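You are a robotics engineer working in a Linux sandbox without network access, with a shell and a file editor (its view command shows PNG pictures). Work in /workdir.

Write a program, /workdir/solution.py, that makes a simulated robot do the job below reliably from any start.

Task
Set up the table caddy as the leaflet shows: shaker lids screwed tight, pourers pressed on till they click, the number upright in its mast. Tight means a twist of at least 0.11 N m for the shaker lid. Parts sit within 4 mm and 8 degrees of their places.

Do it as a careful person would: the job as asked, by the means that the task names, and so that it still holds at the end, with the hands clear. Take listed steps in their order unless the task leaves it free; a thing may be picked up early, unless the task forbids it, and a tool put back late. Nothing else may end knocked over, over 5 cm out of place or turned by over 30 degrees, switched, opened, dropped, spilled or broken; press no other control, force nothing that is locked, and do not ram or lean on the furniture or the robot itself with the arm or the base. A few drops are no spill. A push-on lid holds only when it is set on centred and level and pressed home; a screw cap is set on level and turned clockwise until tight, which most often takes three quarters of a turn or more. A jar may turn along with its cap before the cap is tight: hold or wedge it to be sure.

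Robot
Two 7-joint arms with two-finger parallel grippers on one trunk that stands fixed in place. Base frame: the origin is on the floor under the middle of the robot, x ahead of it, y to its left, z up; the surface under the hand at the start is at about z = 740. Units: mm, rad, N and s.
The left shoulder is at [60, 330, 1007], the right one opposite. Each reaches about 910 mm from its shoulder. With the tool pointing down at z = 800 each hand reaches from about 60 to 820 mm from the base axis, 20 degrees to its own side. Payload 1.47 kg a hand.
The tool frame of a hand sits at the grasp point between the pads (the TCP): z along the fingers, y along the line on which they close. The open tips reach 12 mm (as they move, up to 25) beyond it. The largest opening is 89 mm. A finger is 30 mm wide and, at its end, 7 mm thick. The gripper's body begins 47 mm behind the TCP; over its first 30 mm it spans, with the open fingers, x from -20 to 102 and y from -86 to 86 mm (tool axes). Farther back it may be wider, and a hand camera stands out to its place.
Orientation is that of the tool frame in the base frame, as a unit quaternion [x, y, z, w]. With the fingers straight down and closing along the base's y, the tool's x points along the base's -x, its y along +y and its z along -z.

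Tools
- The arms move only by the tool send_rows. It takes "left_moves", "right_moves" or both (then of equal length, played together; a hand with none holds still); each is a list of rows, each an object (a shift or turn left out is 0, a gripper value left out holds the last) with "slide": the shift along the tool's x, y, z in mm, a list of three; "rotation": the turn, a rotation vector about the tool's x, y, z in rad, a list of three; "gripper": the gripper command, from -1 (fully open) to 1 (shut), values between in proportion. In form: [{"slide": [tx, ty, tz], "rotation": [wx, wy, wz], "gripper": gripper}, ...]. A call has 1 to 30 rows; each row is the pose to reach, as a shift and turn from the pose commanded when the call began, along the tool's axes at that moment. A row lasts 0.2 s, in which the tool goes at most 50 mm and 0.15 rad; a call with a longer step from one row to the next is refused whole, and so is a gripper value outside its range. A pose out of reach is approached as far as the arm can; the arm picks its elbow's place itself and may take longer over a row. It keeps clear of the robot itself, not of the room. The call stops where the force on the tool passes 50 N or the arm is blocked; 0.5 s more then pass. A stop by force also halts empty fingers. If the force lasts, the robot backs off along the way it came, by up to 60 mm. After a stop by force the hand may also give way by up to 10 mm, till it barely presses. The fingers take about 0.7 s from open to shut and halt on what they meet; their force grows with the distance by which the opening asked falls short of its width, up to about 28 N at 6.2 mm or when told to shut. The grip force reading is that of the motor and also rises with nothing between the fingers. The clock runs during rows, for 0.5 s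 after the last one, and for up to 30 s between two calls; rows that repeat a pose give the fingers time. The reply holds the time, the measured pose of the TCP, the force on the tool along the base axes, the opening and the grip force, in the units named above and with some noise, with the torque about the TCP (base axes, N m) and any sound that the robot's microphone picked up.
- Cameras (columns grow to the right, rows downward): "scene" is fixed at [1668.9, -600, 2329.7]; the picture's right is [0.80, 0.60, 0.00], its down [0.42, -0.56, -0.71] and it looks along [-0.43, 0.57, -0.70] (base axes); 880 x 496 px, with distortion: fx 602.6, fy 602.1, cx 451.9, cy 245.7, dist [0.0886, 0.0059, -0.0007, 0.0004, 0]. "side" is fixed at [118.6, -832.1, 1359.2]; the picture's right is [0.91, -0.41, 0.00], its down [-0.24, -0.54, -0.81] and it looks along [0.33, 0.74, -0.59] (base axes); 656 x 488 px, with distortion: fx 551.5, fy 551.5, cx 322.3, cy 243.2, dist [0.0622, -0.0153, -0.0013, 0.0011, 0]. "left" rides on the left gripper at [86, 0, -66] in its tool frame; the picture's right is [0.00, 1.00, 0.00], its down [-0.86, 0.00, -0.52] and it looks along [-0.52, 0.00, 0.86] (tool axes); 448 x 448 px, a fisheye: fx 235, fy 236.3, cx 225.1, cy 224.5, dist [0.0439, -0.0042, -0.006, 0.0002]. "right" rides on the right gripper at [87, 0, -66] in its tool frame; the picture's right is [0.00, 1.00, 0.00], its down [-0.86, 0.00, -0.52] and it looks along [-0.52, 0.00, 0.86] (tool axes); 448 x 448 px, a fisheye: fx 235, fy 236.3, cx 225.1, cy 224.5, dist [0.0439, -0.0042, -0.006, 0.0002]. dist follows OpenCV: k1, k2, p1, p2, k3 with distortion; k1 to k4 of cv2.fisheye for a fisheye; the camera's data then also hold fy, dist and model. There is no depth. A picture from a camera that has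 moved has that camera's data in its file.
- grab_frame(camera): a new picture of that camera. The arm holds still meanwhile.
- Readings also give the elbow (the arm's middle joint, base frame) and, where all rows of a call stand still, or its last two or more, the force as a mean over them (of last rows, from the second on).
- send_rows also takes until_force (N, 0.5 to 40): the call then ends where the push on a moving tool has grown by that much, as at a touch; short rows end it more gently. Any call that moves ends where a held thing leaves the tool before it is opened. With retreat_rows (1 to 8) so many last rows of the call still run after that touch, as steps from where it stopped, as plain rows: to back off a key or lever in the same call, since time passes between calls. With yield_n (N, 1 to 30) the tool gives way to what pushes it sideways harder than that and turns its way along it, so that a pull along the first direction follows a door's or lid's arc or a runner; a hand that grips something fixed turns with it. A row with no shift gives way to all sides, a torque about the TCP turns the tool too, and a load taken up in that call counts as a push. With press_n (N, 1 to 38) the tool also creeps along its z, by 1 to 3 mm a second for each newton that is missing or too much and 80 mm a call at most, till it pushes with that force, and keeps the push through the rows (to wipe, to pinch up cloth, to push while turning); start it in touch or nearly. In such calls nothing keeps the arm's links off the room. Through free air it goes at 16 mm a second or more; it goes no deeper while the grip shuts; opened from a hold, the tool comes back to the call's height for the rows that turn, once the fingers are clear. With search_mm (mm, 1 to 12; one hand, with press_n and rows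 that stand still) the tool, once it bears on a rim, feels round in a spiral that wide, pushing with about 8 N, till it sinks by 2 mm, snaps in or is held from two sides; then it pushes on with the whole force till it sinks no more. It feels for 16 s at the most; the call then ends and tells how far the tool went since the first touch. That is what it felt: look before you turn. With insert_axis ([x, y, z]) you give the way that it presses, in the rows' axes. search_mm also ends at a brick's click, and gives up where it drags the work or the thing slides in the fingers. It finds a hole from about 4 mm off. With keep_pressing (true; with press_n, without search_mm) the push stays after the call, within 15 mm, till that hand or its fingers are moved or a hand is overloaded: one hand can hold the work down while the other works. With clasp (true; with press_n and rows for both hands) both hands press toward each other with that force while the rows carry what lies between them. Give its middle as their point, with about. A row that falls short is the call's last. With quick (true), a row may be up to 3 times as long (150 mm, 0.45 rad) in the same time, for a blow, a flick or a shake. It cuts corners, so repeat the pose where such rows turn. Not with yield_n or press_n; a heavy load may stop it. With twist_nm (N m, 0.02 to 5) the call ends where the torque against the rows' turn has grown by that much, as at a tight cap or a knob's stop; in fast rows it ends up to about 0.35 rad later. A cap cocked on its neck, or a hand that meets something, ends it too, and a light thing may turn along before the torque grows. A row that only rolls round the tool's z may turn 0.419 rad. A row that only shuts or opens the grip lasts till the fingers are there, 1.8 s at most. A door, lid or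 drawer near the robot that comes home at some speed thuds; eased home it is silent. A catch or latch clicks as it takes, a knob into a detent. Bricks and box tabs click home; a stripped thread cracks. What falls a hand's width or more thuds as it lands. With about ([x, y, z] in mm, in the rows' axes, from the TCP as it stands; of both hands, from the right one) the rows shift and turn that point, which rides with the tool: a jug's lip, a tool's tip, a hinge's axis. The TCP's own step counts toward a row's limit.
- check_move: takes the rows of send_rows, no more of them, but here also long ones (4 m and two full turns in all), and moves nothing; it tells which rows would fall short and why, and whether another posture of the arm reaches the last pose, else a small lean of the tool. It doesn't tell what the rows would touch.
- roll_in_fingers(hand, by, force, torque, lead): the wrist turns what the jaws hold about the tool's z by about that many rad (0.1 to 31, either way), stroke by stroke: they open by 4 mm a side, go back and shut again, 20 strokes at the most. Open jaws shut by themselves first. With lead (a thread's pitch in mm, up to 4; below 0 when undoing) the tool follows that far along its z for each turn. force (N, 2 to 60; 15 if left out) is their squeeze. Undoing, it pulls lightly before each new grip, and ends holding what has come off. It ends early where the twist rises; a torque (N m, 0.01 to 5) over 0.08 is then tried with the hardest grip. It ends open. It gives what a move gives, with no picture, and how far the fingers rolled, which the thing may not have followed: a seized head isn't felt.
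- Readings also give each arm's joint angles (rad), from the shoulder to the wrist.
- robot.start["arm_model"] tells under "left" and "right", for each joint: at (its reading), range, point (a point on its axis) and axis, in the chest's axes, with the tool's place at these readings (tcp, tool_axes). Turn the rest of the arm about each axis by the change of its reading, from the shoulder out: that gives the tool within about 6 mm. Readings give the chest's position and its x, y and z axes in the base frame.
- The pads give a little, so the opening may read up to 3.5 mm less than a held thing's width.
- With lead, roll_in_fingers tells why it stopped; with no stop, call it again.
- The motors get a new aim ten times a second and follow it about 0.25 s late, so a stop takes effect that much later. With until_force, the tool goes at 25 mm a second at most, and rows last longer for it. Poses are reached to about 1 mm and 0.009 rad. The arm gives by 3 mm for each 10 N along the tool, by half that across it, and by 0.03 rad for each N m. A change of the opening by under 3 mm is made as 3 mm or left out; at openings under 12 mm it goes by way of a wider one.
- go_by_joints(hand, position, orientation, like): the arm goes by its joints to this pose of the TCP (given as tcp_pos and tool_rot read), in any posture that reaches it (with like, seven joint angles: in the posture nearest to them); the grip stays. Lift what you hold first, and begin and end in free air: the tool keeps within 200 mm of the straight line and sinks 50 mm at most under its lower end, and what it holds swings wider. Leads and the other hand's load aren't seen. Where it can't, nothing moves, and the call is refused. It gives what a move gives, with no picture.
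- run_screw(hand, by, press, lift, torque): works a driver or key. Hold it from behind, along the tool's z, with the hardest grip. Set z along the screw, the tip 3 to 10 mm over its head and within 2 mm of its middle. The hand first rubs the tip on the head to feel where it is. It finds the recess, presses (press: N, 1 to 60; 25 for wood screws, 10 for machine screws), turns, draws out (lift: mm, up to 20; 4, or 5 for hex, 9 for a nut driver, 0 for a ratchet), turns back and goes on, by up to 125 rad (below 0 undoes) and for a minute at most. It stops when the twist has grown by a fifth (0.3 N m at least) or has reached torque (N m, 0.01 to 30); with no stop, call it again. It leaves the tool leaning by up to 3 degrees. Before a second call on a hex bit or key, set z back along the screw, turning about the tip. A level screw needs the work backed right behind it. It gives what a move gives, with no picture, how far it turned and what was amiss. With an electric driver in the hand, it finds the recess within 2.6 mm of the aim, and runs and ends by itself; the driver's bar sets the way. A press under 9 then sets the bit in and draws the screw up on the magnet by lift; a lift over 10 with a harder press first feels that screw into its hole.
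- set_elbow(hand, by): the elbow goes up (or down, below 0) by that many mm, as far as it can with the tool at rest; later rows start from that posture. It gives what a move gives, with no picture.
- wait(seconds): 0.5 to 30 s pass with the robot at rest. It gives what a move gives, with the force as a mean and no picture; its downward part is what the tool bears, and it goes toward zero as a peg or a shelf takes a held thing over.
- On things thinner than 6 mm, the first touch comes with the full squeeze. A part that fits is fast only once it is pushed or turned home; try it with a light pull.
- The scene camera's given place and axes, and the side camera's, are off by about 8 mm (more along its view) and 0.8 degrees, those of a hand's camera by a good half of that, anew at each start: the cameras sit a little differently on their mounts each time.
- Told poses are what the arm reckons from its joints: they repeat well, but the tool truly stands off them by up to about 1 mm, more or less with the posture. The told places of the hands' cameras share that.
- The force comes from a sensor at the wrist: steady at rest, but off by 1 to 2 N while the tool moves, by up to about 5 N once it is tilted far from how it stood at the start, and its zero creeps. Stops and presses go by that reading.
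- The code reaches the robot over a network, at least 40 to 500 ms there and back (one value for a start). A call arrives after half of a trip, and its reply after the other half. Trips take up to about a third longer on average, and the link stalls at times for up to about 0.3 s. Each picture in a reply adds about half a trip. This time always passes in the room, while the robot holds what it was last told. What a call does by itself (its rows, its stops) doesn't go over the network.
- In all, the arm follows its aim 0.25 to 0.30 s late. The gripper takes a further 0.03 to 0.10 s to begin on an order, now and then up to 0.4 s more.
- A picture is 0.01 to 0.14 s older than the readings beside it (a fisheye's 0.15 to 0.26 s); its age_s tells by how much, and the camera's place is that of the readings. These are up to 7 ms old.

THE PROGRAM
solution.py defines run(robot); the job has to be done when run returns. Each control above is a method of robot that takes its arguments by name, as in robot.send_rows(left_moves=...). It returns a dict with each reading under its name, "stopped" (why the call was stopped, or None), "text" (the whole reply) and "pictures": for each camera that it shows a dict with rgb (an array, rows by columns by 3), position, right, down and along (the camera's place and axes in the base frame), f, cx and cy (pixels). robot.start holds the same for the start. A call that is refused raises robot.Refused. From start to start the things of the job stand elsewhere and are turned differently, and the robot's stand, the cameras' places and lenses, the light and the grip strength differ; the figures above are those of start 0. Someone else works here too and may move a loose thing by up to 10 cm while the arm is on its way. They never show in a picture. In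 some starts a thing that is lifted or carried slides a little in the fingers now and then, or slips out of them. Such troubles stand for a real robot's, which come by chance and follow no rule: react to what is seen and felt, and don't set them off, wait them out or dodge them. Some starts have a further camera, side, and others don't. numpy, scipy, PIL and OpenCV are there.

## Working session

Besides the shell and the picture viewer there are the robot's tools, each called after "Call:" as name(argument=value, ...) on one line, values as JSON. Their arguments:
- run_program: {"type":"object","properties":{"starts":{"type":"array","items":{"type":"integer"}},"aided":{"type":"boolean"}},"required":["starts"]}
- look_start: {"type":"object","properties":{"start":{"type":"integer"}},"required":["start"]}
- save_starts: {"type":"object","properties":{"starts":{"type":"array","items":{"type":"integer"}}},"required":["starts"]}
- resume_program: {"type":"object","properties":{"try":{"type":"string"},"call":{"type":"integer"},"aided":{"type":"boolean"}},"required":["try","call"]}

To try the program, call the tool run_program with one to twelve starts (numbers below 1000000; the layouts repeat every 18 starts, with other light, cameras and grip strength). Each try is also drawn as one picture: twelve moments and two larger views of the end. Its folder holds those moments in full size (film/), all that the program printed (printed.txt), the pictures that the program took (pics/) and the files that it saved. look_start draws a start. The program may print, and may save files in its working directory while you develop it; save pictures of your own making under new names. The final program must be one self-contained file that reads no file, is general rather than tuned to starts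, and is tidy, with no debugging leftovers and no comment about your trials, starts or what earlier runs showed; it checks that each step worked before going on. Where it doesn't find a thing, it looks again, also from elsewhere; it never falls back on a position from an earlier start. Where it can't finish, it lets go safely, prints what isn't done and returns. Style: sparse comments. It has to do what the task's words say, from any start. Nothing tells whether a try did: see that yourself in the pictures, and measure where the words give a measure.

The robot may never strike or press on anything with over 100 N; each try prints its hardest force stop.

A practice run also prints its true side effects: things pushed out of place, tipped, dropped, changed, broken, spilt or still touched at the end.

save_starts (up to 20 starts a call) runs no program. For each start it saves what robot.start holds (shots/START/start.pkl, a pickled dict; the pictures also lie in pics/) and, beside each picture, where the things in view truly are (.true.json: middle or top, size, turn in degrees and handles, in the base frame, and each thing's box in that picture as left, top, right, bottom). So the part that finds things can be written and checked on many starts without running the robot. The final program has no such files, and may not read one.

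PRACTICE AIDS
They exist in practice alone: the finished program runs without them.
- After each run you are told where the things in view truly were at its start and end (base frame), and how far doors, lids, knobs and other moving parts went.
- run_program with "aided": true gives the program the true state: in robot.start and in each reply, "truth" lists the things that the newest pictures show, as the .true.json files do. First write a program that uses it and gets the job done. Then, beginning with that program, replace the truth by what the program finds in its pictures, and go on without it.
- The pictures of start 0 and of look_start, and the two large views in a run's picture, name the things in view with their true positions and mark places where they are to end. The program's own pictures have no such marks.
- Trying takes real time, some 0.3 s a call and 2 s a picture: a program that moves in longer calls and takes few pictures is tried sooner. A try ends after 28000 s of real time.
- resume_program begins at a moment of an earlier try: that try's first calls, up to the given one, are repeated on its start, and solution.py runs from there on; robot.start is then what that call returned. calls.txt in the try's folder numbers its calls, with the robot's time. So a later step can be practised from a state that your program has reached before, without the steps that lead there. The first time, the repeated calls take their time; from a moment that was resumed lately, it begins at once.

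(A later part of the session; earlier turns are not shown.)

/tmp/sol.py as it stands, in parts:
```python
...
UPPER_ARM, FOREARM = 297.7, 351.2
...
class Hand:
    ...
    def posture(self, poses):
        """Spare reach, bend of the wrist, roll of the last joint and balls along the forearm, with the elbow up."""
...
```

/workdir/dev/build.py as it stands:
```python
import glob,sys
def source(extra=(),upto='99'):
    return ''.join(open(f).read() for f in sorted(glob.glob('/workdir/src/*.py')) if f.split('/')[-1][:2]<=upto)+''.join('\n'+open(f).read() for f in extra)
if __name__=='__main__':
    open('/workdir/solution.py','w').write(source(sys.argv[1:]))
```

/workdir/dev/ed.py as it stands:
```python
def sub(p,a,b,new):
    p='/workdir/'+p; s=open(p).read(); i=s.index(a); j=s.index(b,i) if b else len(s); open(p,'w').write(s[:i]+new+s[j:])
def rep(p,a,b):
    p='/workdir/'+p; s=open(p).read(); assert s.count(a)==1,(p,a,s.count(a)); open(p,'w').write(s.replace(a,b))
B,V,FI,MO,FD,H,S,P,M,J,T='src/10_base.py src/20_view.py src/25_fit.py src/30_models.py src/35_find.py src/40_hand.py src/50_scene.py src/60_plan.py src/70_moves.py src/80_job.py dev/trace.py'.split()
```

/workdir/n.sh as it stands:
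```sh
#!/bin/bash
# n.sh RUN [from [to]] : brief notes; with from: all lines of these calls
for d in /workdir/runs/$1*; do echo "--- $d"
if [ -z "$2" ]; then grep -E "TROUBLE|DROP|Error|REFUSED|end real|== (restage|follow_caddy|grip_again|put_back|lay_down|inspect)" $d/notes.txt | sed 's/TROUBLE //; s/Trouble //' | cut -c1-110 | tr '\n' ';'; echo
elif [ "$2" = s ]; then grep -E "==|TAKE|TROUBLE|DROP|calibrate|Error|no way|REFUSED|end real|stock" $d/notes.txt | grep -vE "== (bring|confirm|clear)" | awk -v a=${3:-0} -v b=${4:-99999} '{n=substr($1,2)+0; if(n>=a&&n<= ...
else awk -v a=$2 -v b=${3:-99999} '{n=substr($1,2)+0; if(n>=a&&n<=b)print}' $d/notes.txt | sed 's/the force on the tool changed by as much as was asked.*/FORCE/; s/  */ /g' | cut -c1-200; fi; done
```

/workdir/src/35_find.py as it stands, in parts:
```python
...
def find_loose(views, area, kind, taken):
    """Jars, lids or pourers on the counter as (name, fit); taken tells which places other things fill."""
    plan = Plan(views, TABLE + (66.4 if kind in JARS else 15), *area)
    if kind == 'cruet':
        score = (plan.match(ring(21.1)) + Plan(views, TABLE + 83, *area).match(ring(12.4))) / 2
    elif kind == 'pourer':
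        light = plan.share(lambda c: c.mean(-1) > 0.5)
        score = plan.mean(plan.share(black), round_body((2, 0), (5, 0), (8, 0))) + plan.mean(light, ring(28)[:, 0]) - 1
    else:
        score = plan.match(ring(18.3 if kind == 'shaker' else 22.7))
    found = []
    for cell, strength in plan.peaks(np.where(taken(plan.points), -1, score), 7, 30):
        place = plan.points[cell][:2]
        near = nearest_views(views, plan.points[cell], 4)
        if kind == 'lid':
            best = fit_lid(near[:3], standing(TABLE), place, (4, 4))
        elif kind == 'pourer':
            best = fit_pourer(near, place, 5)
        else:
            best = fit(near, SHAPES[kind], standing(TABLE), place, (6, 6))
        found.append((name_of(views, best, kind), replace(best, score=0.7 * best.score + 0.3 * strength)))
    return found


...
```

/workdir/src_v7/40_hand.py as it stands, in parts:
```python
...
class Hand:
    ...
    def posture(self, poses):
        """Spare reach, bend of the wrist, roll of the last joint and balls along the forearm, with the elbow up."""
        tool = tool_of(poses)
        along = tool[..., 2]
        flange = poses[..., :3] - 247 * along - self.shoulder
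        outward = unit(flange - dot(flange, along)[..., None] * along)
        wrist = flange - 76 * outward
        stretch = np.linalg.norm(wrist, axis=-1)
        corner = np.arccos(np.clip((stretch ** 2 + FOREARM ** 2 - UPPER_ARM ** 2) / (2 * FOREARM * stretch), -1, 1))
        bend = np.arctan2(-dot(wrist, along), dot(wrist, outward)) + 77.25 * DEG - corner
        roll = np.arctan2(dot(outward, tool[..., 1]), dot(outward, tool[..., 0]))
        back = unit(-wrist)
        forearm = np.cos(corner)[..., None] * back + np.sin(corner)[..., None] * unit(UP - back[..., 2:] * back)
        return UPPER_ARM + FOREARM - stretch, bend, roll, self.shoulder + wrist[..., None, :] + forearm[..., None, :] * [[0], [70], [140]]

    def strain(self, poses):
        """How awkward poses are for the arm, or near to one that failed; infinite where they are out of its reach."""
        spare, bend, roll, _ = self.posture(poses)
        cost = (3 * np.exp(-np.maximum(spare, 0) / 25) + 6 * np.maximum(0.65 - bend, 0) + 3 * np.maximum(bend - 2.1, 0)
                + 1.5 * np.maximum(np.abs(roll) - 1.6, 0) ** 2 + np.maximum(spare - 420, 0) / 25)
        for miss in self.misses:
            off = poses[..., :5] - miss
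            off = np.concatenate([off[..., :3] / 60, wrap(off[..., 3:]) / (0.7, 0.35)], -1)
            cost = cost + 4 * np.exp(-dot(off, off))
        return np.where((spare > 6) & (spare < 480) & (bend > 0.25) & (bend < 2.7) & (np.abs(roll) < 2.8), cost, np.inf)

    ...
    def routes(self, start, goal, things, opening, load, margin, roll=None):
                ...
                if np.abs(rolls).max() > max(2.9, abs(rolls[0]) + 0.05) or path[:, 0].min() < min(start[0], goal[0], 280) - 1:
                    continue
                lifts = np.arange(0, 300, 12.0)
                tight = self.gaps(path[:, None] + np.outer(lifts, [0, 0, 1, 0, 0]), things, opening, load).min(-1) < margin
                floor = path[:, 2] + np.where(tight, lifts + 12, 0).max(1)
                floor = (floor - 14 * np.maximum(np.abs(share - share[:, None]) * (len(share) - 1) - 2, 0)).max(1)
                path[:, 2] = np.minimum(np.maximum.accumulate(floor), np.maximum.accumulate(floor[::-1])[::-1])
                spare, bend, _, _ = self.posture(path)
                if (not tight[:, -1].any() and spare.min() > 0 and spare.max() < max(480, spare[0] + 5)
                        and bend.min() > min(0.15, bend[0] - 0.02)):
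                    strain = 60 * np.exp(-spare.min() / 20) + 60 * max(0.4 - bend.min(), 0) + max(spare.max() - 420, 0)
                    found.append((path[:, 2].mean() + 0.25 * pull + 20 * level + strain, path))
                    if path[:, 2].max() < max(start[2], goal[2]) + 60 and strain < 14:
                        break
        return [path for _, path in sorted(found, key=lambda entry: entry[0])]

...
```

```bash
cd /workdir/dev && python3 - <<'EOF'
from ed import *
rep(H,"""        return UPPER_ARM + FOREARM - stretch, bend, roll, self.shoulder + wrist[..., None, :] + forearm[..., None, :] * [[0], [70], [140]]""",
"""        apart = np.hypot(flange[..., 0], flange[..., 1] + 660 * self.side)
        spare = np.min([UPPER_ARM + FOREARM - stretch, stretch - 163, apart - 195], 0)
        return spare, bend, roll, self.shoulder + wrist[..., None, :] + forearm[..., None, :] * [[0], [70], [140]]""")
rep(H,'''"""Spare reach, bend of the wrist, roll of the last joint and balls along the forearm, with the elbow up."""''',
'''"""With the elbow up: the room to spare toward full reach and toward both shoulders, the bend of the wrist,
        the roll of the last joint and balls along the forearm."""''')
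rep(H," ** 2 + np.maximum(spare - 420, 0) / 25)"," ** 2)")
rep(H,"(spare > 6) & (spare < 480) & ","(spare > 6) & ")
rep(H,"""                if (not tight[:, -1].any() and spare.min() > 0 and spare.max() < max(480, spare[0] + 5)
                        and bend.min() > min(0.15, bend[0] - 0.02)):
                    strain = 60 * np.exp(-spare.min() / 20) + 60 * max(0.4 - bend.min(), 0) + max(spare.max() - 420, 0)""",
"""                if not tight[:, -1].any() and spare.min() > least and bend.min() > min(0.15, bend[0] - 0.02):
                    strain = 60 * np.exp(-spare.min() / 20) + 60 * max(0.4 - bend.min(), 0)""")
rep(H,"""        found = []
        roll = self.posture(start)[2] if roll is None else roll""","""        found, least = [], min(self.posture(start)[0] - 5, 0)
        roll = self.posture(start)[2] if roll is None else roll""")
EOF
cd .. && ./n.sh 041_start147 713 726 | cut -c1-230; ./n.sh 041_start147 821 844 | cut -c1-230; grep -h 'stock' runs/041_start147/notes.txt | grep -o '^\[[0-9]* \|pourer[^ ]*' | tr '\n' ' '
```

```text
--- /workdir/runs/041_start147
[713 1318s] look 96
[713 1318s] fit 318 vinegar v 86 (4, 4, 0, 0, 0, 0) score 0.60 seen 4.00 d [ 0. -0.5 0. ] 
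[713 1318s] fit 319 mast v 91 (4, 4, 0, 0, 0, 4) score 0.65 seen 3.65 d [-0.1 0. 0. ] 
[713 1318s] fit 320 card v 96 (4, 4, 0, 0, 0, 4) score 0.54 seen 2.63 d [ 0.4 -1. 0. ] 
[713 1318s] fit 321 pourer v 86 (4, 4, 0, 0, 0, 0) score 0.33 seen 3.63 d [4.1 3.7 0. ] 
[713 1318s] stock [] caddy(498,-48) shelf(1028,10) cabinet(-2,-910) leaflet(593,18) holder(505,-266) chili*(533,-49) cheese*(532,-116) herbs*(533,21) vinegar*(462,21) oil*(459,-114) mast*(505,-221) ca
[713 1318s] == press_pourer vinegar
[713 1318s] == restage pourer 
[714 1339s] > r 3 [ 419.1 -360.1 1017.2] -135.0 0.1 F [-0.4, 0.0, -0.6] Tz -0.01 w 88.4 j -0.1 -0.4 -0.0 2.3 -0.0 1.3 2.3 
[715 1341s] > r 0 {'off': 0.7} [ 382.4 -391.1 1030.5] -106.8 -0.3 F [-0.5, 0.0, -0.5] Tz -0.01 w 88.4 j -0.2 -0.5 0.0 2.3 0.0 1.3 1.7 
[716 1343s] > r 0 {'off': 0.8} [ 345.8 -419.7 1043.7] -78.4 0.0 F [-0.6, 0.0, -0.5] Tz -0.01 w 88.4 j -0.3 -0.6 0.0 2.4 0.0 1.4 1.1 
[717 1344s] > r 0 {'off': 0.1} [ 310.1 -450. 1050.1] -50.1 0.2 F [-0.4, 0.0, -0.6] Tz 0.0 w 88.4 j -0.5 -0.7 0.0 2.4 0.0 1.4 0.4 
[717 1344s] TAKE pourer left cost 0.4 yaw 21 lean 0 set 300
[718 1346s] > l 1 {'g': -0.1} [ 309.8 449.7 1050.1] 49.9 0.0 F [-0.4, -0.8, 0.4] Tz 0.0 w 48.8 j -0.5 -0.7 0.0 2.4 0.0 1.4 0.4 
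[719 1348s] > l 0 {'off': 0.5} [ 312.5 321.7 1022. ] 44.0 0.1 F [-0.3, 0.0, 0.4] Tz 0.01 w 48.8 j 0.0 -0.8 0.0 2.5 0.0 1.4 0.8 
[720 1349s] > l 0 {'off': 0.7} [314.6 193.9 975. ] 38.3 0.1 F [-0.2, -0.6, 0.5] Tz 0.0 w 48.8 j 0.5 -0.6 0.0 2.6 0.0 1.2 1.1 
[721 1352s] > l 0 {'off': 1.2} [318.2 67.7 928.4] 32.4 0.1 F [-0.2, -0.9, 0.3] Tz -0.01 w 48.8 j 0.8 -0.3 0.0 2.5 0.0 1.0 1.4 
[722 1353s] > l 0 {'off': 0.7} [320.3 -60.5 881.7] 26.6 0.1 F [-0.4, -0.7, -0.1] Tz 0.01 w 48.8 j 0.8 0.1 0.1 2.2 -0.0 0.9 1.5 
[723 1355s] > l 0 {'off': 0.6} [ 322.5 -187.9 846.6] 20.7 0.1 F [-0.3, -0.5, -0.1] Tz 0.01 w 48.8 j 1.1 0.5 0.0 1.7 -0.0 0.9 1.5 
[724 1358s] > l 9 {'until_force': 12} [ 322.3 -187.9 816.1] 20.7 0.1 F [-0.4, -0.5, 0.3] Tz 0.0 w 48.8 j 1.1 0.5 0.0 1.8 -0.0 0.8 1.5 
[725 1358s] look 97
[725 1358s] fit 322 pourer v 97 (12, 12, 0, 0, 0, 12) score 0.14 seen 1.00 d [6. 5.1 0. ] 
[725 1358s] fit 323 pourer v 97 (2.5, 2.5, 2.5, 0, 0, 2.0) score 0.16 seen 1.00 d [2.1 1. 0.5] 
[725 1358s] fit 324 pourer v 97 (2.5, 2.5, 2.5, 0, 0, 2.0) score 0.17 seen 1.00 d [5.2 8.2 0.8] 
[725 1358s] TROUBLE Lost the pourer is not where it was
[725 1358s] == clear
[726 1361s] > l 6 [ 322.6 -188.3 861.4] 20.7 0.1 F [-0.3, -0.7, -0.1] Tz -0.01 w 48.8 j 1.1 0.5 0.0 1.7 -0.0 1.0 1.5 
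--- /workdir/runs/041_start147
[821 1531s] > l 5 [ 328.8 -115.5 797.7] -140.1 15.9 F [0.1, -0.8, 0.0] Tz -0.02 w 29.6 j 0.7 0.4 0.3 2.1 0.3 0.7 -1.7 
[821 1531s] == put_down left 
[822 1532s] > l 3 [ 328.4 -115.6 810.1] -140.2 16.0 F [0.2, -0.7, 0.1] Tz -0.03 w 29.6 j 0.7 0.4 0.3 2.1 0.3 0.7 -1.7 
[823 1534s] > l 0 {'off': 0.4} [ 328.3 -119.2 809.5] -113.4 7.2 F [0.0, -0.5, 0.0] Tz 0.0 w 29.6 j 0.9 0.4 0.1 2.1 0.1 0.6 -1.1 
[824 1536s] > l 0 {'off': 0.2} [ 327. -122.4 808.9] -86.7 -1.4 F [-0.2, -0.6, 0.5] Tz 0.01 w 29.6 j 1.0 0.4 -0.0 2.0 -0.0 0.8 -0.5 
[825 1537s] > l 0 {'off': 0.6} [ 326.1 -125.3 808.2] -59.9 -10.4 F [0.0, -1.0, 0.0] Tz -0.02 w 29.6 j 1.0 0.5 0.0 1.8 -0.0 1.0 0.0 
[826 1540s] > l 5 {'until_force': 12} [ 326.5 -125.8 795.9] -60.0 -10.3 F [0.3, -0.9, 0.0] Tz 0.01 w 29.6 j 1.0 0.5 0.0 1.8 -0.0 1.0 0.0 
[827 1543s] > l 16 {'until_force': 3} [ 326.5 -126.3 766.7] -60.0 -10.3 F [-0.1, -1.2, 0.6] Tz -0.01 w 29.6 j 1.0 0.6 0.0 1.8 -0.0 0.9 0.0 FORCE
[828 1545s] > l 3 [ 326.5 -126.3 766.7] -60.0 -10.3 F [-0.5, -0.1, 2.7] Tz -0.02 w 29.6 j 1.0 0.6 0.0 1.8 -0.0 0.9 0.0 
[829 1546s] > l 1 {'g': 0.02} [ 326.1 -126.7 765.7] -60.0 -10.2 F [-0.7, -1.5, 2.3] Tz -0.02 w 43.6 j 1.0 0.6 0.0 1.8 -0.0 0.9 0.0 
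[830 1548s] > l 6 [ 325.7 -126.5 815.6] -60.0 -9.9 F [-0.1, -0.8, -0.1] Tz -0.01 w 43.6 j 1.0 0.5 0.0 1.8 -0.0 1.0 0.0 
[831 1549s] > l 3 [ 325.2 -125.4 840.1] -59.9 -9.6 F [0.2, -1.2, 0.1] Tz -0.01 w 43.6 j 1.0 0.5 0.0 1.8 -0.0 1.1 0.0 
[832 1551s] > l 0 {'off': 0.4} [322.5 -0.9 886.7] -36.1 -7.7 F [0.0, -0.3, 0.2] Tz 0.01 w 43.6 j 0.9 0.0 -0.0 2.2 0.0 1.0 0.2 
[833 1553s] > l 0 {'off': 1.0} [318.7 125. 937.5] -12.3 -5.6 F [-0.3, -0.9, 0.3] Tz -0.01 w 43.6 j 0.6 -0.4 0.0 2.5 0.1 1.1 0.4 
[834 1554s] > l 0 {'off': 0.4} [315.9 249.5 988.9] 11.6 -3.5 F [-0.3, -0.7, 0.0] Tz -0.01 w 43.6 j 0.3 -0.7 -0.0 2.6 0.0 1.3 0.5 
[835 1556s] > l 0 {'off': 0.9} [ 312.8 350.5 1030.1] 30.7 -1.7 F [0.1, -0.9, 0.5] Tz -0.01 w 43.6 j -0.1 -0.8 -0.0 2.5 0.0 1.4 0.4 
[836 1557s] > l 0 {'off': 1.0} [ 309.4 450.3 1050.8] 50.1 0.1 F [-0.3, -0.9, 0.4] Tz -0.01 w 43.6 j -0.5 -0.7 0.0 2.4 0.0 1.4 0.4 
[836 1557s] TAKE pourer right cost 1.9 yaw 300 lean 48 set 150
[837 1559s] > r 1 {'g': -0.1} [ 310. -450.1 1049.8] -50.1 0.1 F [-0.9, -0.5, -1.2] Tz 0.0 w 48.4 j -0.5 -0.7 0.0 2.4 0.0 1.4 0.4 
[838 1560s] > r 0 {'off': 0.1} [ 313.6 -338.6 1007.8] -52.3 0.2 F [-1.0, -0.6, -1.3] Tz 0.0 w 48.4 j -0.0 -0.8 0.0 2.6 0.0 1.4 0.9 
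[839 1562s] > r 0 {'off': 0.6} [ 316.6 -227. 938.1] -57.8 0.2 F [-1.1, -0.7, -1.3] Tz 0.0 w 48.4 j 0.4 -0.7 0.0 2.7 0.0 1.1 1.4 
[840 1564s] > r 0 {'off': 0.4} [ 319.2 -153.8 868.1] -60.0 20.6 F [-0.8, -1.2, -1.5] Tz 0.08 w 48.4 j 0.6 -0.3 0.2 2.7 -0.4 0.9 2.1 
[841 1566s] > r 0 {'off': 0.8} [ 321.3 -116. 844.3] -60.1 48.0 F [-0.8, -1.5, -2.2] Tz 0.15 w 48.4 j 1.7 0.2 -0.6 2.4 -0.6 1.2 2.5 
[842 1569s] > r 8 {'until_force': 12} [ 320.4 -116. 819. ] -60.1 47.9 F [-0.7, -1.4, -2.0] Tz 0.15 w 48.4 j 1.7 0.2 -0.6 2.4 -0.6 1.1 2.6 
[843 1569s] look 115
[843 1569s] fit 353 pourer v 115 (12, 12, 0, 0, 0, 12) score 0.54 seen 0.94 d [10.7 0.6 0. ] 
[843 1569s] fit 354 pourer v 115 (2.5, 2.5, 2.5, 0, 0, 2.0) score 0.39 seen 1.00 d [ 3.7 1.1 -1.3] 
[843 1569s] fit 355 pourer v 115 (2.5, 2.5, 2.5, 0, 0, 2.0) score 0.55 seen 0.95 d [10.9 0.5 -1.8] 
[843 1569s] fit 356 pourer v 115 (12, 12, 0, 0, 0, 12) score 0.73 seen 1.00 d [-2.1 0.4 0. ] 
[843 1569s] fit 357 pourer v 115 (2.5, 2.5, 2.5, 0, 0, 2.0) score 0.70 seen 1.00 d [-2.2 0.3 0.7] 
[843 1569s] fit 358 pourer v 115 (2.5, 2.5, 2.5, 0, 0, 2.0) score 0.74 seen 1.00 d [-2.2 0.4 0.7] 
[843 1569s] fit 359 pourer v 115 (3, 3, 0, 0, 0, 12) score 0.54 seen 0.94 d [-0.2 0.1 0. ] 
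[843 1569s] fit 360 pourer v 115 (2.5, 2.5, 2.5, 0, 0, 2.0) score 0.57 seen 0.95 d [ 0.2 -0.1 -3.1] 
[843 1569s] fit 361 pourer v 115 (2.5, 2.5, 2.5, 0, 0, 2.0) score 0.56 seen 0.95 d [ 0. 0. -2.] 
[843 1569s] TROUBLE Lost the pourer is not where it was
[843 1569s] == clear
[844 1571s] > r 6 [ 320.3 -116.4 864.4] -60.1 47.9 F [-1.0, -1.4, -2.1] Tz 0.17 w 48.4 j 1.7 0.1 -0.6 2.4 -0.7 1.3 2.5 
[70  pourer/90(608,-279) pourer/90(253,-265) [571  pourer*(460,-114) pourer/90(329,-186) [642  pourer*(461,-114) pourer/90(330,-185) [713  pourer*(461,-114) pourer/90(330,-185) [786  pourer*(461,-114) pourer/116(382,-120) [910  pourer*(460,-114) pourer/116(322,-120) 
```

```bash
cd /workdir/dev && (timeout 500 python3 m4.py 0 18 2 > /tmp/a.txt & timeout 500 python3 m4.py 1 18 2 > /tmp/b.txt; wait); cat /tmp/a.txt /tmp/b.txt | cut -c1-200 | head -40; cd .. && python3 dev/build.py dev/trace.py
```

```text
0 c [ 349. -108.] 173 h [ 498. -291.]  worst 6 9s
2 c [580.  45.] 3 h [ 729. -293.]  worst 2 11s
4 c [419. -41.] -150 h [ 437. -260.]  worst 3 9s
6 c [641. -27.] -88 h [ 690. -244.]  worst 4 10s
8 c [643.  14.] -176 h [ 722. -189.]  worst 5 8s
10 c [514. -77.] -157 h [ 682. -182.]  worst 3 8s
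12 c [ 581. -135.] -84 h [ 536. -344.]  worst 6 8s
14 c [660. -38.] -81 h [ 660. -261.]  worst 6 9s
16 c [ 525. -142.] -92 h [ 561. -394.]  worst 3 5s
1 c [630. -37.] -90 h [ 707. -308.]  worst 4 11s
3 c [497. -48.] 88 h [ 503. -265.]  worst 3 8s
5 c [529. -34.] -5 h [ 624. -307.]  worst 2 10s
7 c [555.  10.] 152 h [ 715. -299.]  worst 6 6s
9 c [673. -41.] -91 h [ 641. -258.]  worst 6 11s
11 c [691. -72.] 91 h [ 698. -281.]  worst 6 11s
13 c [669. 116.] 92 h [ 649. -173.]  worst 3 16s
15 c [455. -55.] -94 h [ 517. -263.]  worst 2 9s
17 c [652. -30.] -97 h [ 708. -319.]  worst 5 7s
```

Call:
run_program(starts=[173,164,166,167,168,170,171,172])

```text
start 173: the program ran to its end; ended at 1214 s after 697 calls; force stops 0; side effects: none; picture: runs/043_start173/film.png
truly, at the start (base frame, mm): table caddy middle [691.0, -72.0, 756.0], turned 91.0 degrees; cheese shaker middle [683.0, 161.0, 777.0], turned -29.0 degrees; chili shaker middle [598.0, 321.0, 777.0], turned -148.0 degrees; herb shaker middle [732.0, 285.0, 777.0], turned 131.0 degrees; oil cruet middle [513.0, 173.0, 793.0], turned 89.0 degrees; vinegar cruet middle [520.0, 30.0, 793.0], turned -72.0 degrees; number mast middle [704.0, -237.0, 815.0], turned -98.0 degrees; table number card middle [692.0, -321.0, 776.0], turned -98.0 degrees; shaker lid middle [743.0, -418.0, 749.0], turned 73.0 degrees; shaker lid middle [849.0, -204.0, 749.0], turned 140.0 degrees; shaker lid middle [572.0, -270.0, 749.0], turned 29.0 degrees; pourer middle [537.0, -151.0, 755.0], turned 42.0 degrees; pourer middle [547.0, -85.0, 755.0], turned 143.0 degrees; number holder middle [697.0, -282.0, 751.0], turned -98.0 degrees
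truly, at the end (base frame, mm): table caddy middle [686.0, -71.0, 756.0], turned 91.0 degrees; cheese shaker middle [721.0, -138.0, 785.0], turned 69.0 degrees; chili shaker middle [720.0, -69.0, 785.0], turned -146.0 degrees; herb shaker middle [720.0, -2.0, 785.0], turned -34.0 degrees; oil cruet middle [649.0, -140.0, 801.0], turned 79.0 degrees; vinegar cruet middle [649.0, -3.0, 801.0], turned -72.0 degrees; number mast middle [649.0, -71.0, 818.0], turned -89.0 degrees; table number card middle [649.0, -71.0, 907.0], turned -89.0 degrees; shaker lid middle [720.0, -69.0, 819.0], turned -4.0 degrees; shaker lid middle [720.0, -2.0, 819.0], turned -113.0 degrees; shaker lid middle [721.0, -138.0, 819.0], turned 17.0 degrees; pourer middle [649.0, -3.0, 863.0], turned 131.0 degrees; pourer middle [649.0, -140.0, 863.0], turned 130.0 degrees; portion collar middle [590.0, 480.0, 746.0], turned -90.0 degrees; portion collar middle [590.0, 545.0, 746.0], turned -90.0 degrees

start 164: the program ran to its end; ended at 870 s after 521 calls; force stops 0; side effects: none; picture: runs/043_start164/film.png
truly, at the start (base frame, mm): table caddy middle [580.0, 44.0, 756.0], turned 3.0 degrees; cheese shaker middle [564.0, -154.0, 777.0], turned 171.0 degrees; chili shaker middle [623.0, 349.0, 777.0], turned -175.0 degrees; herb shaker middle [654.0, -143.0, 777.0], turned 123.0 degrees; oil cruet middle [704.0, 274.0, 793.0], turned 93.0 degrees; vinegar cruet middle [753.0, 166.0, 793.0], turned -63.0 degrees; number mast middle [719.0, -248.0, 815.0], turned -79.0 degrees; table number card middle [735.0, -332.0, 776.0], turned -79.0 degrees; shaker lid middle [504.0, -320.0, 749.0], turned -142.0 degrees; shaker lid middle [501.0, -416.0, 749.0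], turned -140.0 degrees; shaker lid middle [610.0, -361.0, 749.0], turned 131.0 degrees; pourer middle [530.0, -247.0, 755.0], turned 161.0 degrees; pourer middle [746.0, -98.0, 755.0], turned -55.0 degrees
truly, at the end (base frame, mm): table caddy middle [580.0, 44.0, 756.0], turned 3.0 degrees; cheese shaker middle [564.0, -154.0, 777.0], turned 171.0 degrees; chili shaker middle [623.0, 349.0, 777.0], turned -175.0 degrees; herb shaker middle [654.0, -143.0, 777.0], turned 123.0 degrees; oil cruet middle [704.0, 274.0, 793.0], turned 93.0 degrees; vinegar cruet middle [753.0, 166.0, 793.0], turned -63.0 degrees; number mast middle [719.0, -248.0, 815.0], turned -79.0 degrees; table number card middle [735.0, -332.0, 776.0], turned -79.0 degrees; shaker lid middle [504.0, -320.0, 749.0], turned -142.0 degrees; shaker lid middle [501.0, -416.0, 749.0], turned -140.0 degrees; shaker lid middle [610.0, -361.0, 749.0], turned 131.0 degrees; pourer middle [530.0, -247.0, 755.0], turned 161.0 degrees; pourer middle [746.0, -98.0, 755.0], turned -55.0 degrees; portion collar middle [540.0, 480.0, 746.0], turned -90.0 degrees; portion collar middle [540.0, 545.0, 746.0], turned -90.0 degrees; guide bush middle [550.0, 620.0, 747.0], turned -90.0 degrees
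Trouble: not found: lid, lid, lid
Trouble: not found: mast, lid, lid
Trouble: not found: mast
Trouble: not found: lid, lid
Trouble: not found: mast, lid, lid
Trouble: not found: mast, lid
Trouble: not found: lid, lid
Trouble: not found: lid, lid
Not done: cheese shaker in its well; chili shaker in its well; herbs shaker in its well; lid tight on the cheese; lid tight on the chili; lid tight on the herbs; oil cruet in its well; vinegar cruet in its well; pourer clicked onto the oil; pourer clicked onto the vinegar; mast in its socket; number card in the mast; final check

start 166: the program ran to its end; ended at 1018 s after 604 calls; force stops 0; side effects: none; picture: runs/043_start166/film.png
truly, at the start (base frame, mm): table caddy middle [419.0, -40.0, 756.0], turned -150.0 degrees; cheese shaker middle [293.0, 213.0, 777.0], turned 8.0 degrees; chili shaker middle [376.0, 371.0, 777.0], turned -93.0 degrees; herb shaker middle [448.0, 259.0, 777.0], turned 90.0 degrees; oil cruet middle [361.0, 131.0, 793.0], turned -132.0 degrees; vinegar cruet middle [508.0, 146.0, 793.0], turned 117.0 degrees; number mast middle [430.0, -216.0, 815.0], turned -80.0 degrees; table number card middle [444.0, -300.0, 776.0], turned -80.0 degrees; shaker lid middle [300.0, -250.0, 749.0], turned 151.0 degrees; shaker lid middle [420.0, -445.0, 749.0], turned 55.0 degrees; shaker lid middle [630.0, -216.0, 749.0], turned -75.0 degrees; pourer middle [525.0, -316.0, 755.0], turned -115.0 degrees; pourer middle [303.0, -398.0, 755.0], turned -170.0 degrees; caddy leaflet middle [678.0, 62.0, 873.0], turned -88.0 degrees; number holder middle [437.0, -260.0, 751.0], turned -80.0 degrees
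truly, at the end (base frame, mm): table caddy middle [420.0, -40.0, 756.0], turned -151.0 degrees; cheese shaker middle [463.0, 23.0, 785.0], turned -173.0 degrees; chili shaker middle [403.0, -10.0, 785.0], turned -121.0 degrees; herb shaker middle [345.0, -42.0, 785.0], turned 84.0 degrees; oil cruet middle [498.0, -39.0, 801.0], turned -132.0 degrees; vinegar cruet middle [377.0, -105.0, 801.0], turned 118.0 degrees; number mast middle [438.0, -73.0, 818.0], turned -151.0 degrees; table number card middle [437.0, -73.0, 907.0], turned -151.0 degrees; shaker lid middle [463.0, 23.0, 819.0], turned 171.0 degrees; shaker lid middle [345.0, -42.0, 819.0], turned -59.0 degrees; shaker lid middle [403.0, -10.0, 819.0], turned -143.0 degrees; pourer middle [498.0, -39.0, 863.0], turned 92.0 degrees; pourer middle [377.0, -105.0, 863.0], turned 102.0 degrees; portion collar middle [340.0, 480.0, 746.0], turned -90.0 degrees; portion collar middle [340.0, 545.0, 746.0], turned -90.0 degrees; pump knob middle [440.0, 435.0, 751.0], turned -90.0 degrees

start 167: the program ran to its end; ended at 1137 s after 702 calls; force stops 0; side effects: none; picture: runs/043_start167/film.png
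truly, at the start (base frame, mm): table caddy middle [529.0, -35.0, 756.0], turned -5.0 degrees; cheese shaker middle [465.0, 223.0, 777.0], turned 91.0 degrees; chili shaker middle [600.0, 302.0, 777.0], turned -168.0 degrees; herb shaker middle [455.0, 112.0, 777.0], turned -141.0 degrees; oil cruet middle [364.0, 71.0, 793.0], turned -53.0 degrees; vinegar cruet middle [615.0, 152.0, 793.0], turned 76.0 degrees; number mast middle [619.0, -264.0, 815.0], turned -84.0 degrees; table number card middle [628.0, -348.0, 776.0], turned -84.0 degrees; shaker lid middle [411.0, -302.0, 749.0], turned -172.0 degrees; shaker lid middle [720.0, -290.0, 749.0], turned 153.0 degrees; shaker lid middle [413.0, -388.0, 749.0], turned 9.0 degrees; pourer middle [427.0, -187.0, 755.0], turned 160.0 degrees; pourer middle [487.0, -321.0, 755.0], turned -170.0 degrees; number holder middle [623.0, -308.0, 751.0], turned -84.0 degrees; caddy leaflet middle [779.0, -11.0, 873.0], turned -90.0 degrees; pump knob middle [540.0, 435.0, 751.0], turned -90.0 degrees
truly, at the end (base frame, mm): table caddy middle [529.0, -33.0, 756.0], turned -6.0 degrees; cheese shaker middle [458.0, -60.0, 785.0], turned 69.0 degrees; chili shaker middle [526.0, -68.0, 785.0], turned -174.0 degrees; herb shaker middle [593.0, -73.0, 785.0], turned -152.0 degrees; oil cruet middle [465.0, 11.0, 801.0], turned -52.0 degrees; vinegar cruet middle [601.0, -3.0, 801.0], turned 76.0 degrees; number mast middle [532.0, 3.0, 818.0], turned -6.0 degrees; table number card middle [531.0, 3.0, 907.0], turned -6.0 degrees; shaker lid middle [593.0, -73.0, 819.0], turned 26.0 degrees; shaker lid middle [458.0, -60.0, 819.0], turned 42.0 degrees; shaker lid middle [526.0, -68.0, 819.0], turned -108.0 degrees;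 pourer middle [601.0, -3.0, 863.0], turned 122.0 degrees; pourer middle [465.0, 11.0, 863.0], turned 71.0 degrees; portion collar middle [440.0, 480.0, 746.0], turned -90.0 degrees; portion collar middle [440.0, 545.0, 746.0], turned -90.0 degrees; guide bush middle [450.0, 620.0, 747.0], turned -90.0 degrees
Trouble: the pourer slipped out of the hand

start 168: the program ran to its end; ended at 1054 s after 637 calls; force stops 0; side effects: none; picture: runs/043_start168/film.png
truly, at the start (base frame, mm): table caddy middle [641.0, -28.0, 756.0], turned -88.0 degrees; cheese shaker middle [436.0, 6.0, 777.0], turned -124.0 degrees; chili shaker middle [651.0, 210.0, 777.0], turned -128.0 degrees; herb shaker middle [488.0, 218.0, 777.0], turned -85.0 degrees; oil cruet middle [484.0, 112.0, 793.0], turned 174.0 degrees; vinegar cruet middle [627.0, 303.0, 793.0], turned 180.0 degrees; number mast middle [697.0, -199.0, 815.0], turned -98.0 degrees; table number card middle [685.0, -283.0, 776.0], turned -98.0 degrees; shaker lid middle [578.0, -369.0, 749.0], turned 10.0 degrees; shaker lid middle [474.0, -254.0, 749.0], turned -98.0 degrees; shaker lid middle [471.0, -138.0, 749.0], turned 103.0 degrees; pourer middle [403.0, -180.0, 755.0], turned 169.0 degrees; pourer middle [554.0, -276.0, 755.0], turned -174.0 degrees; number holder middle [691.0, -244.0, 751.0], turned -98.0 degrees; caddy leaflet middle [853.0, 46.0, 873.0], turned -89.0 degrees
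truly, at the end (base frame, mm): table caddy middle [639.0, -28.0, 756.0], turned -88.0 degrees; cheese shaker middle [601.0, 40.0, 785.0], turned 36.0 degrees; chili shaker middle [603.0, -28.0, 785.0], turned 35.0 degrees; herb shaker middle [607.0, -95.0, 785.0], turned -102.0 degrees; oil cruet middle [675.0, 41.0, 801.0], turned 174.0 degrees; vinegar cruet middle [679.0, -95.0, 801.0], turned -130.0 degrees; number mast middle [677.0, -26.0, 818.0], turned -88.0 degrees; table number card middle [679.0, -27.0, 907.0], turned -88.0 degrees; shaker lid middle [603.0, -28.0, 819.0], turned 41.0 degrees; shaker lid middle [607.0, -95.0, 819.0], turned 157.0 degrees; shaker lid middle [601.0, 40.0, 819.0], turned 152.0 degrees; pourer middle [679.0, -95.0, 863.0], turned 132.0 degrees; pourer middle [675.0, 41.0, 863.0], turned 84.0 degrees; portion collar middle [490.0, 480.0, 746.0], turned -90.0 degrees; portion collar middle [490.0, 545.0, 746.0], turned -90.0 degrees; guide bush middle [500.0, 620.0, 747.0], turned -90.0 degrees

start 170: the program ran to its end; ended at 1148 s after 706 calls; force stops 0; side effects: none; picture: runs/043_start170/film.png
truly, at the start (base frame, mm): table caddy middle [644.0, 13.0, 756.0], turned -176.0 degrees; cheese shaker middle [494.0, 170.0, 777.0], turned 57.0 degrees; chili shaker middle [741.0, 277.0, 777.0], turned -10.0 degrees; herb shaker middle [595.0, 196.0, 777.0], turned 107.0 degrees; oil cruet middle [564.0, 320.0, 793.0], turned -176.0 degrees; vinegar cruet middle [760.0, 164.0, 793.0], turned 6.0 degrees; number mast middle [738.0, -148.0, 815.0], turned -110.0 degrees; table number card middle [708.0, -227.0, 776.0], turned -110.0 degrees; shaker lid middle [557.0, -333.0, 749.0],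 turned 17.0 degrees; shaker lid middle [669.0, -414.0, 749.0], turned -80.0 degrees; shaker lid middle [470.0, -65.0, 749.0], turned 7.0 degrees; pourer middle [521.0, -448.0, 755.0], turned 137.0 degrees; pourer middle [569.0, -165.0, 755.0], turned 63.0 degrees; number holder middle [722.0, -190.0, 751.0], turned -110.0 degrees
truly, at the end (base frame, mm): table caddy middle [644.0, 14.0, 756.0], turned -175.0 degrees; cheese shaker middle [710.0, 56.0, 785.0], turned 129.0 degrees; chili shaker middle [640.0, 48.0, 785.0], turned -51.0 degrees; herb shaker middle [574.0, 42.0, 785.0], turned 99.0 degrees; oil cruet middle [717.0, -16.0, 801.0], turned -166.0 degrees; vinegar cruet middle [582.0, -29.0, 801.0], turned -55.0 degrees; number mast middle [648.0, -23.0, 818.0], turned -175.0 degrees; table number card middle [648.0, -23.0, 907.0], turned -175.0 degrees; shaker lid middle [574.0, 42.0, 819.0], turned -168.0 degrees; shaker lid middle [640.0, 48.0, 819.0], turned 47.0 degrees; shaker lid middle [710.0, 56.0, 819.0], turned 176.0 degrees; pourer middle [582.0, -29.0, 863.0], turned -88.0 degrees; pourer middle [717.0, -16.0, 863.0], turned -140.0 degrees; portion collar middle [540.0, 480.0, 746.0], turned -90.0 degrees; portion collar middle [540.0, 545.0, 746.0], turned -90.0 degrees; guide bush middle [550.0, 620.0, 747.0], turned -90.0 degrees

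start 171: the program ran to its end; ended at 1260 s after 768 calls; force stops 0; side effects: none; picture: runs/043_start171/film.png
truly, at the start (base frame, mm): table caddy middle [672.0, -42.0, 756.0], turned -91.0 degrees; cheese shaker middle [481.0, 7.0, 777.0], turned 160.0 degrees; chili shaker middle [585.0, 366.0, 777.0], turned 129.0 degrees; herb shaker middle [715.0, 173.0, 777.0], turned -41.0 degrees; oil cruet middle [793.0, 273.0, 793.0], turned 173.0 degrees; vinegar cruet middle [592.0, 150.0, 793.0], turned 120.0 degrees; number mast middle [638.0, -214.0, 815.0], turned -88.0 degrees; table number card middle [642.0, -299.0, 776.0], turned -88.0 degrees; shaker lid middle [512.0, -441.0, 749.0], turned 38.0 degrees; shaker lid middle [620.0, -447.0, 749.0], turned -30.0 degrees; shaker lid middle [810.0, -284.0, 749.0], turned 9.0 degrees; pourer middle [541.0, -158.0, 755.0], turned 162.0 degrees; pourer middle [547.0, -239.0, 755.0], turned 55.0 degrees; number holder middle [640.0, -259.0, 751.0], turned -88.0 degrees; caddy leaflet middle [893.0, 1.0, 873.0], turned -85.0 degrees
truly, at the end (base frame, mm): table caddy middle [668.0, -43.0, 756.0], turned -93.0 degrees; cheese shaker middle [636.0, 28.0, 785.0], turned 122.0 degrees; chili shaker middle [632.0, -40.0, 785.0], turned -59.0 degrees; herb shaker middle [631.0, -108.0, 785.0], turned 119.0 degrees; oil cruet middle [709.0, 22.0, 801.0], turned 170.0 degrees; vinegar cruet middle [703.0, -112.0, 801.0], turned 80.0 degrees; number mast middle [706.0, -45.0, 818.0], turned -93.0 degrees; table number card middle [705.0, -46.0, 907.0], turned -93.0 degrees; shaker lid middle [632.0, -40.0, 819.0], turned 71.0 degrees; shaker lid middle [636.0, 28.0, 819.0], turned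 -163.0 degrees; shaker lid middle [631.0, -108.0, 819.0], turned -51.0 degrees; pourer middle [703.0, -112.0, 863.0], turned -82.0 degrees; pourer middle [709.0, 22.0, 863.0], turned 78.0 degrees; portion collar middle [540.0, 480.0, 746.0], turned -90.0 degrees; portion collar middle [540.0, 545.0, 746.0], turned -90.0 degrees; guide bush middle [550.0, 620.0, 747.0], turned -90.0 degrees
Trouble: the cheese is not where it was

start 172: the program ran to its end; ended at 1092 s after 692 calls; force stops 0; side effects: none; picture: runs/043_start172/film.png
truly, at the start (base frame, mm): table caddy middle [513.0, -77.0, 756.0], turned -157.0 degrees; cheese shaker middle [473.0, 332.0, 777.0], turned -149.0 degrees; chili shaker middle [523.0, 191.0, 777.0], turned 154.0 degrees; herb shaker middle [636.0, 86.0, 777.0], turned 25.0 degrees; oil cruet middle [514.0, 109.0, 793.0], turned -145.0 degrees; vinegar cruet middle [445.0, 207.0, 793.0], turned -121.0 degrees; number mast middle [683.0, -138.0, 815.0], turned -92.0 degrees; table number card middle [680.0, -223.0, 776.0], turned -92.0 degrees; shaker lid middle [548.0, -379.0, 749.0], turned 23.0 degrees; shaker lid middle [472.0, -324.0, 749.0], turned -179.0 degrees; shaker lid middle [591.0, -281.0, 749.0], turned 152.0 degrees; pourer middle [499.0, -231.0, 755.0], turned -21.0 degrees; pourer middle [385.0, -238.0, 755.0], turned -159.0 degrees; number holder middle [681.0, -183.0, 751.0], turned -92.0 degrees
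truly, at the end (base frame, mm): table caddy middle [512.0, -76.0, 756.0], turned -159.0 degrees; cheese shaker middle [563.0, -19.0, 785.0], turned -179.0 degrees; chili shaker middle [498.0, -44.0, 785.0], turned -171.0 degrees; herb shaker middle [437.0, -69.0, 785.0], turned 10.0 degrees; oil cruet middle [589.0, -85.0, 801.0], turned -126.0 degrees; vinegar cruet middle [463.0, -135.0, 801.0], turned -122.0 degrees; number mast middle [525.0, -111.0, 818.0], turned -158.0 degrees; table number card middle [524.0, -111.0, 907.0], turned -158.0 degrees; shaker lid middle [563.0, -19.0, 819.0], turned 179.0 degrees; shaker lid middle [498.0, -44.0, 819.0], turned 5.0 degrees; shaker lid middle [437.0, -69.0, 819.0], turned -111.0 degrees; pourer middle [589.0, -85.0, 863.0], turned 121.0 degrees; pourer middle [463.0, -135.0, 863.0], turned -88.0 degrees; portion collar middle [490.0, 480.0, 746.0], turned -90.0 degrees; portion collar middle [490.0, 545.0, 746.0], turned -90.0 degrees; guide bush middle [500.0, 620.0, 747.0], turned -90.0 degrees
Trouble: the lid is not where it was
```

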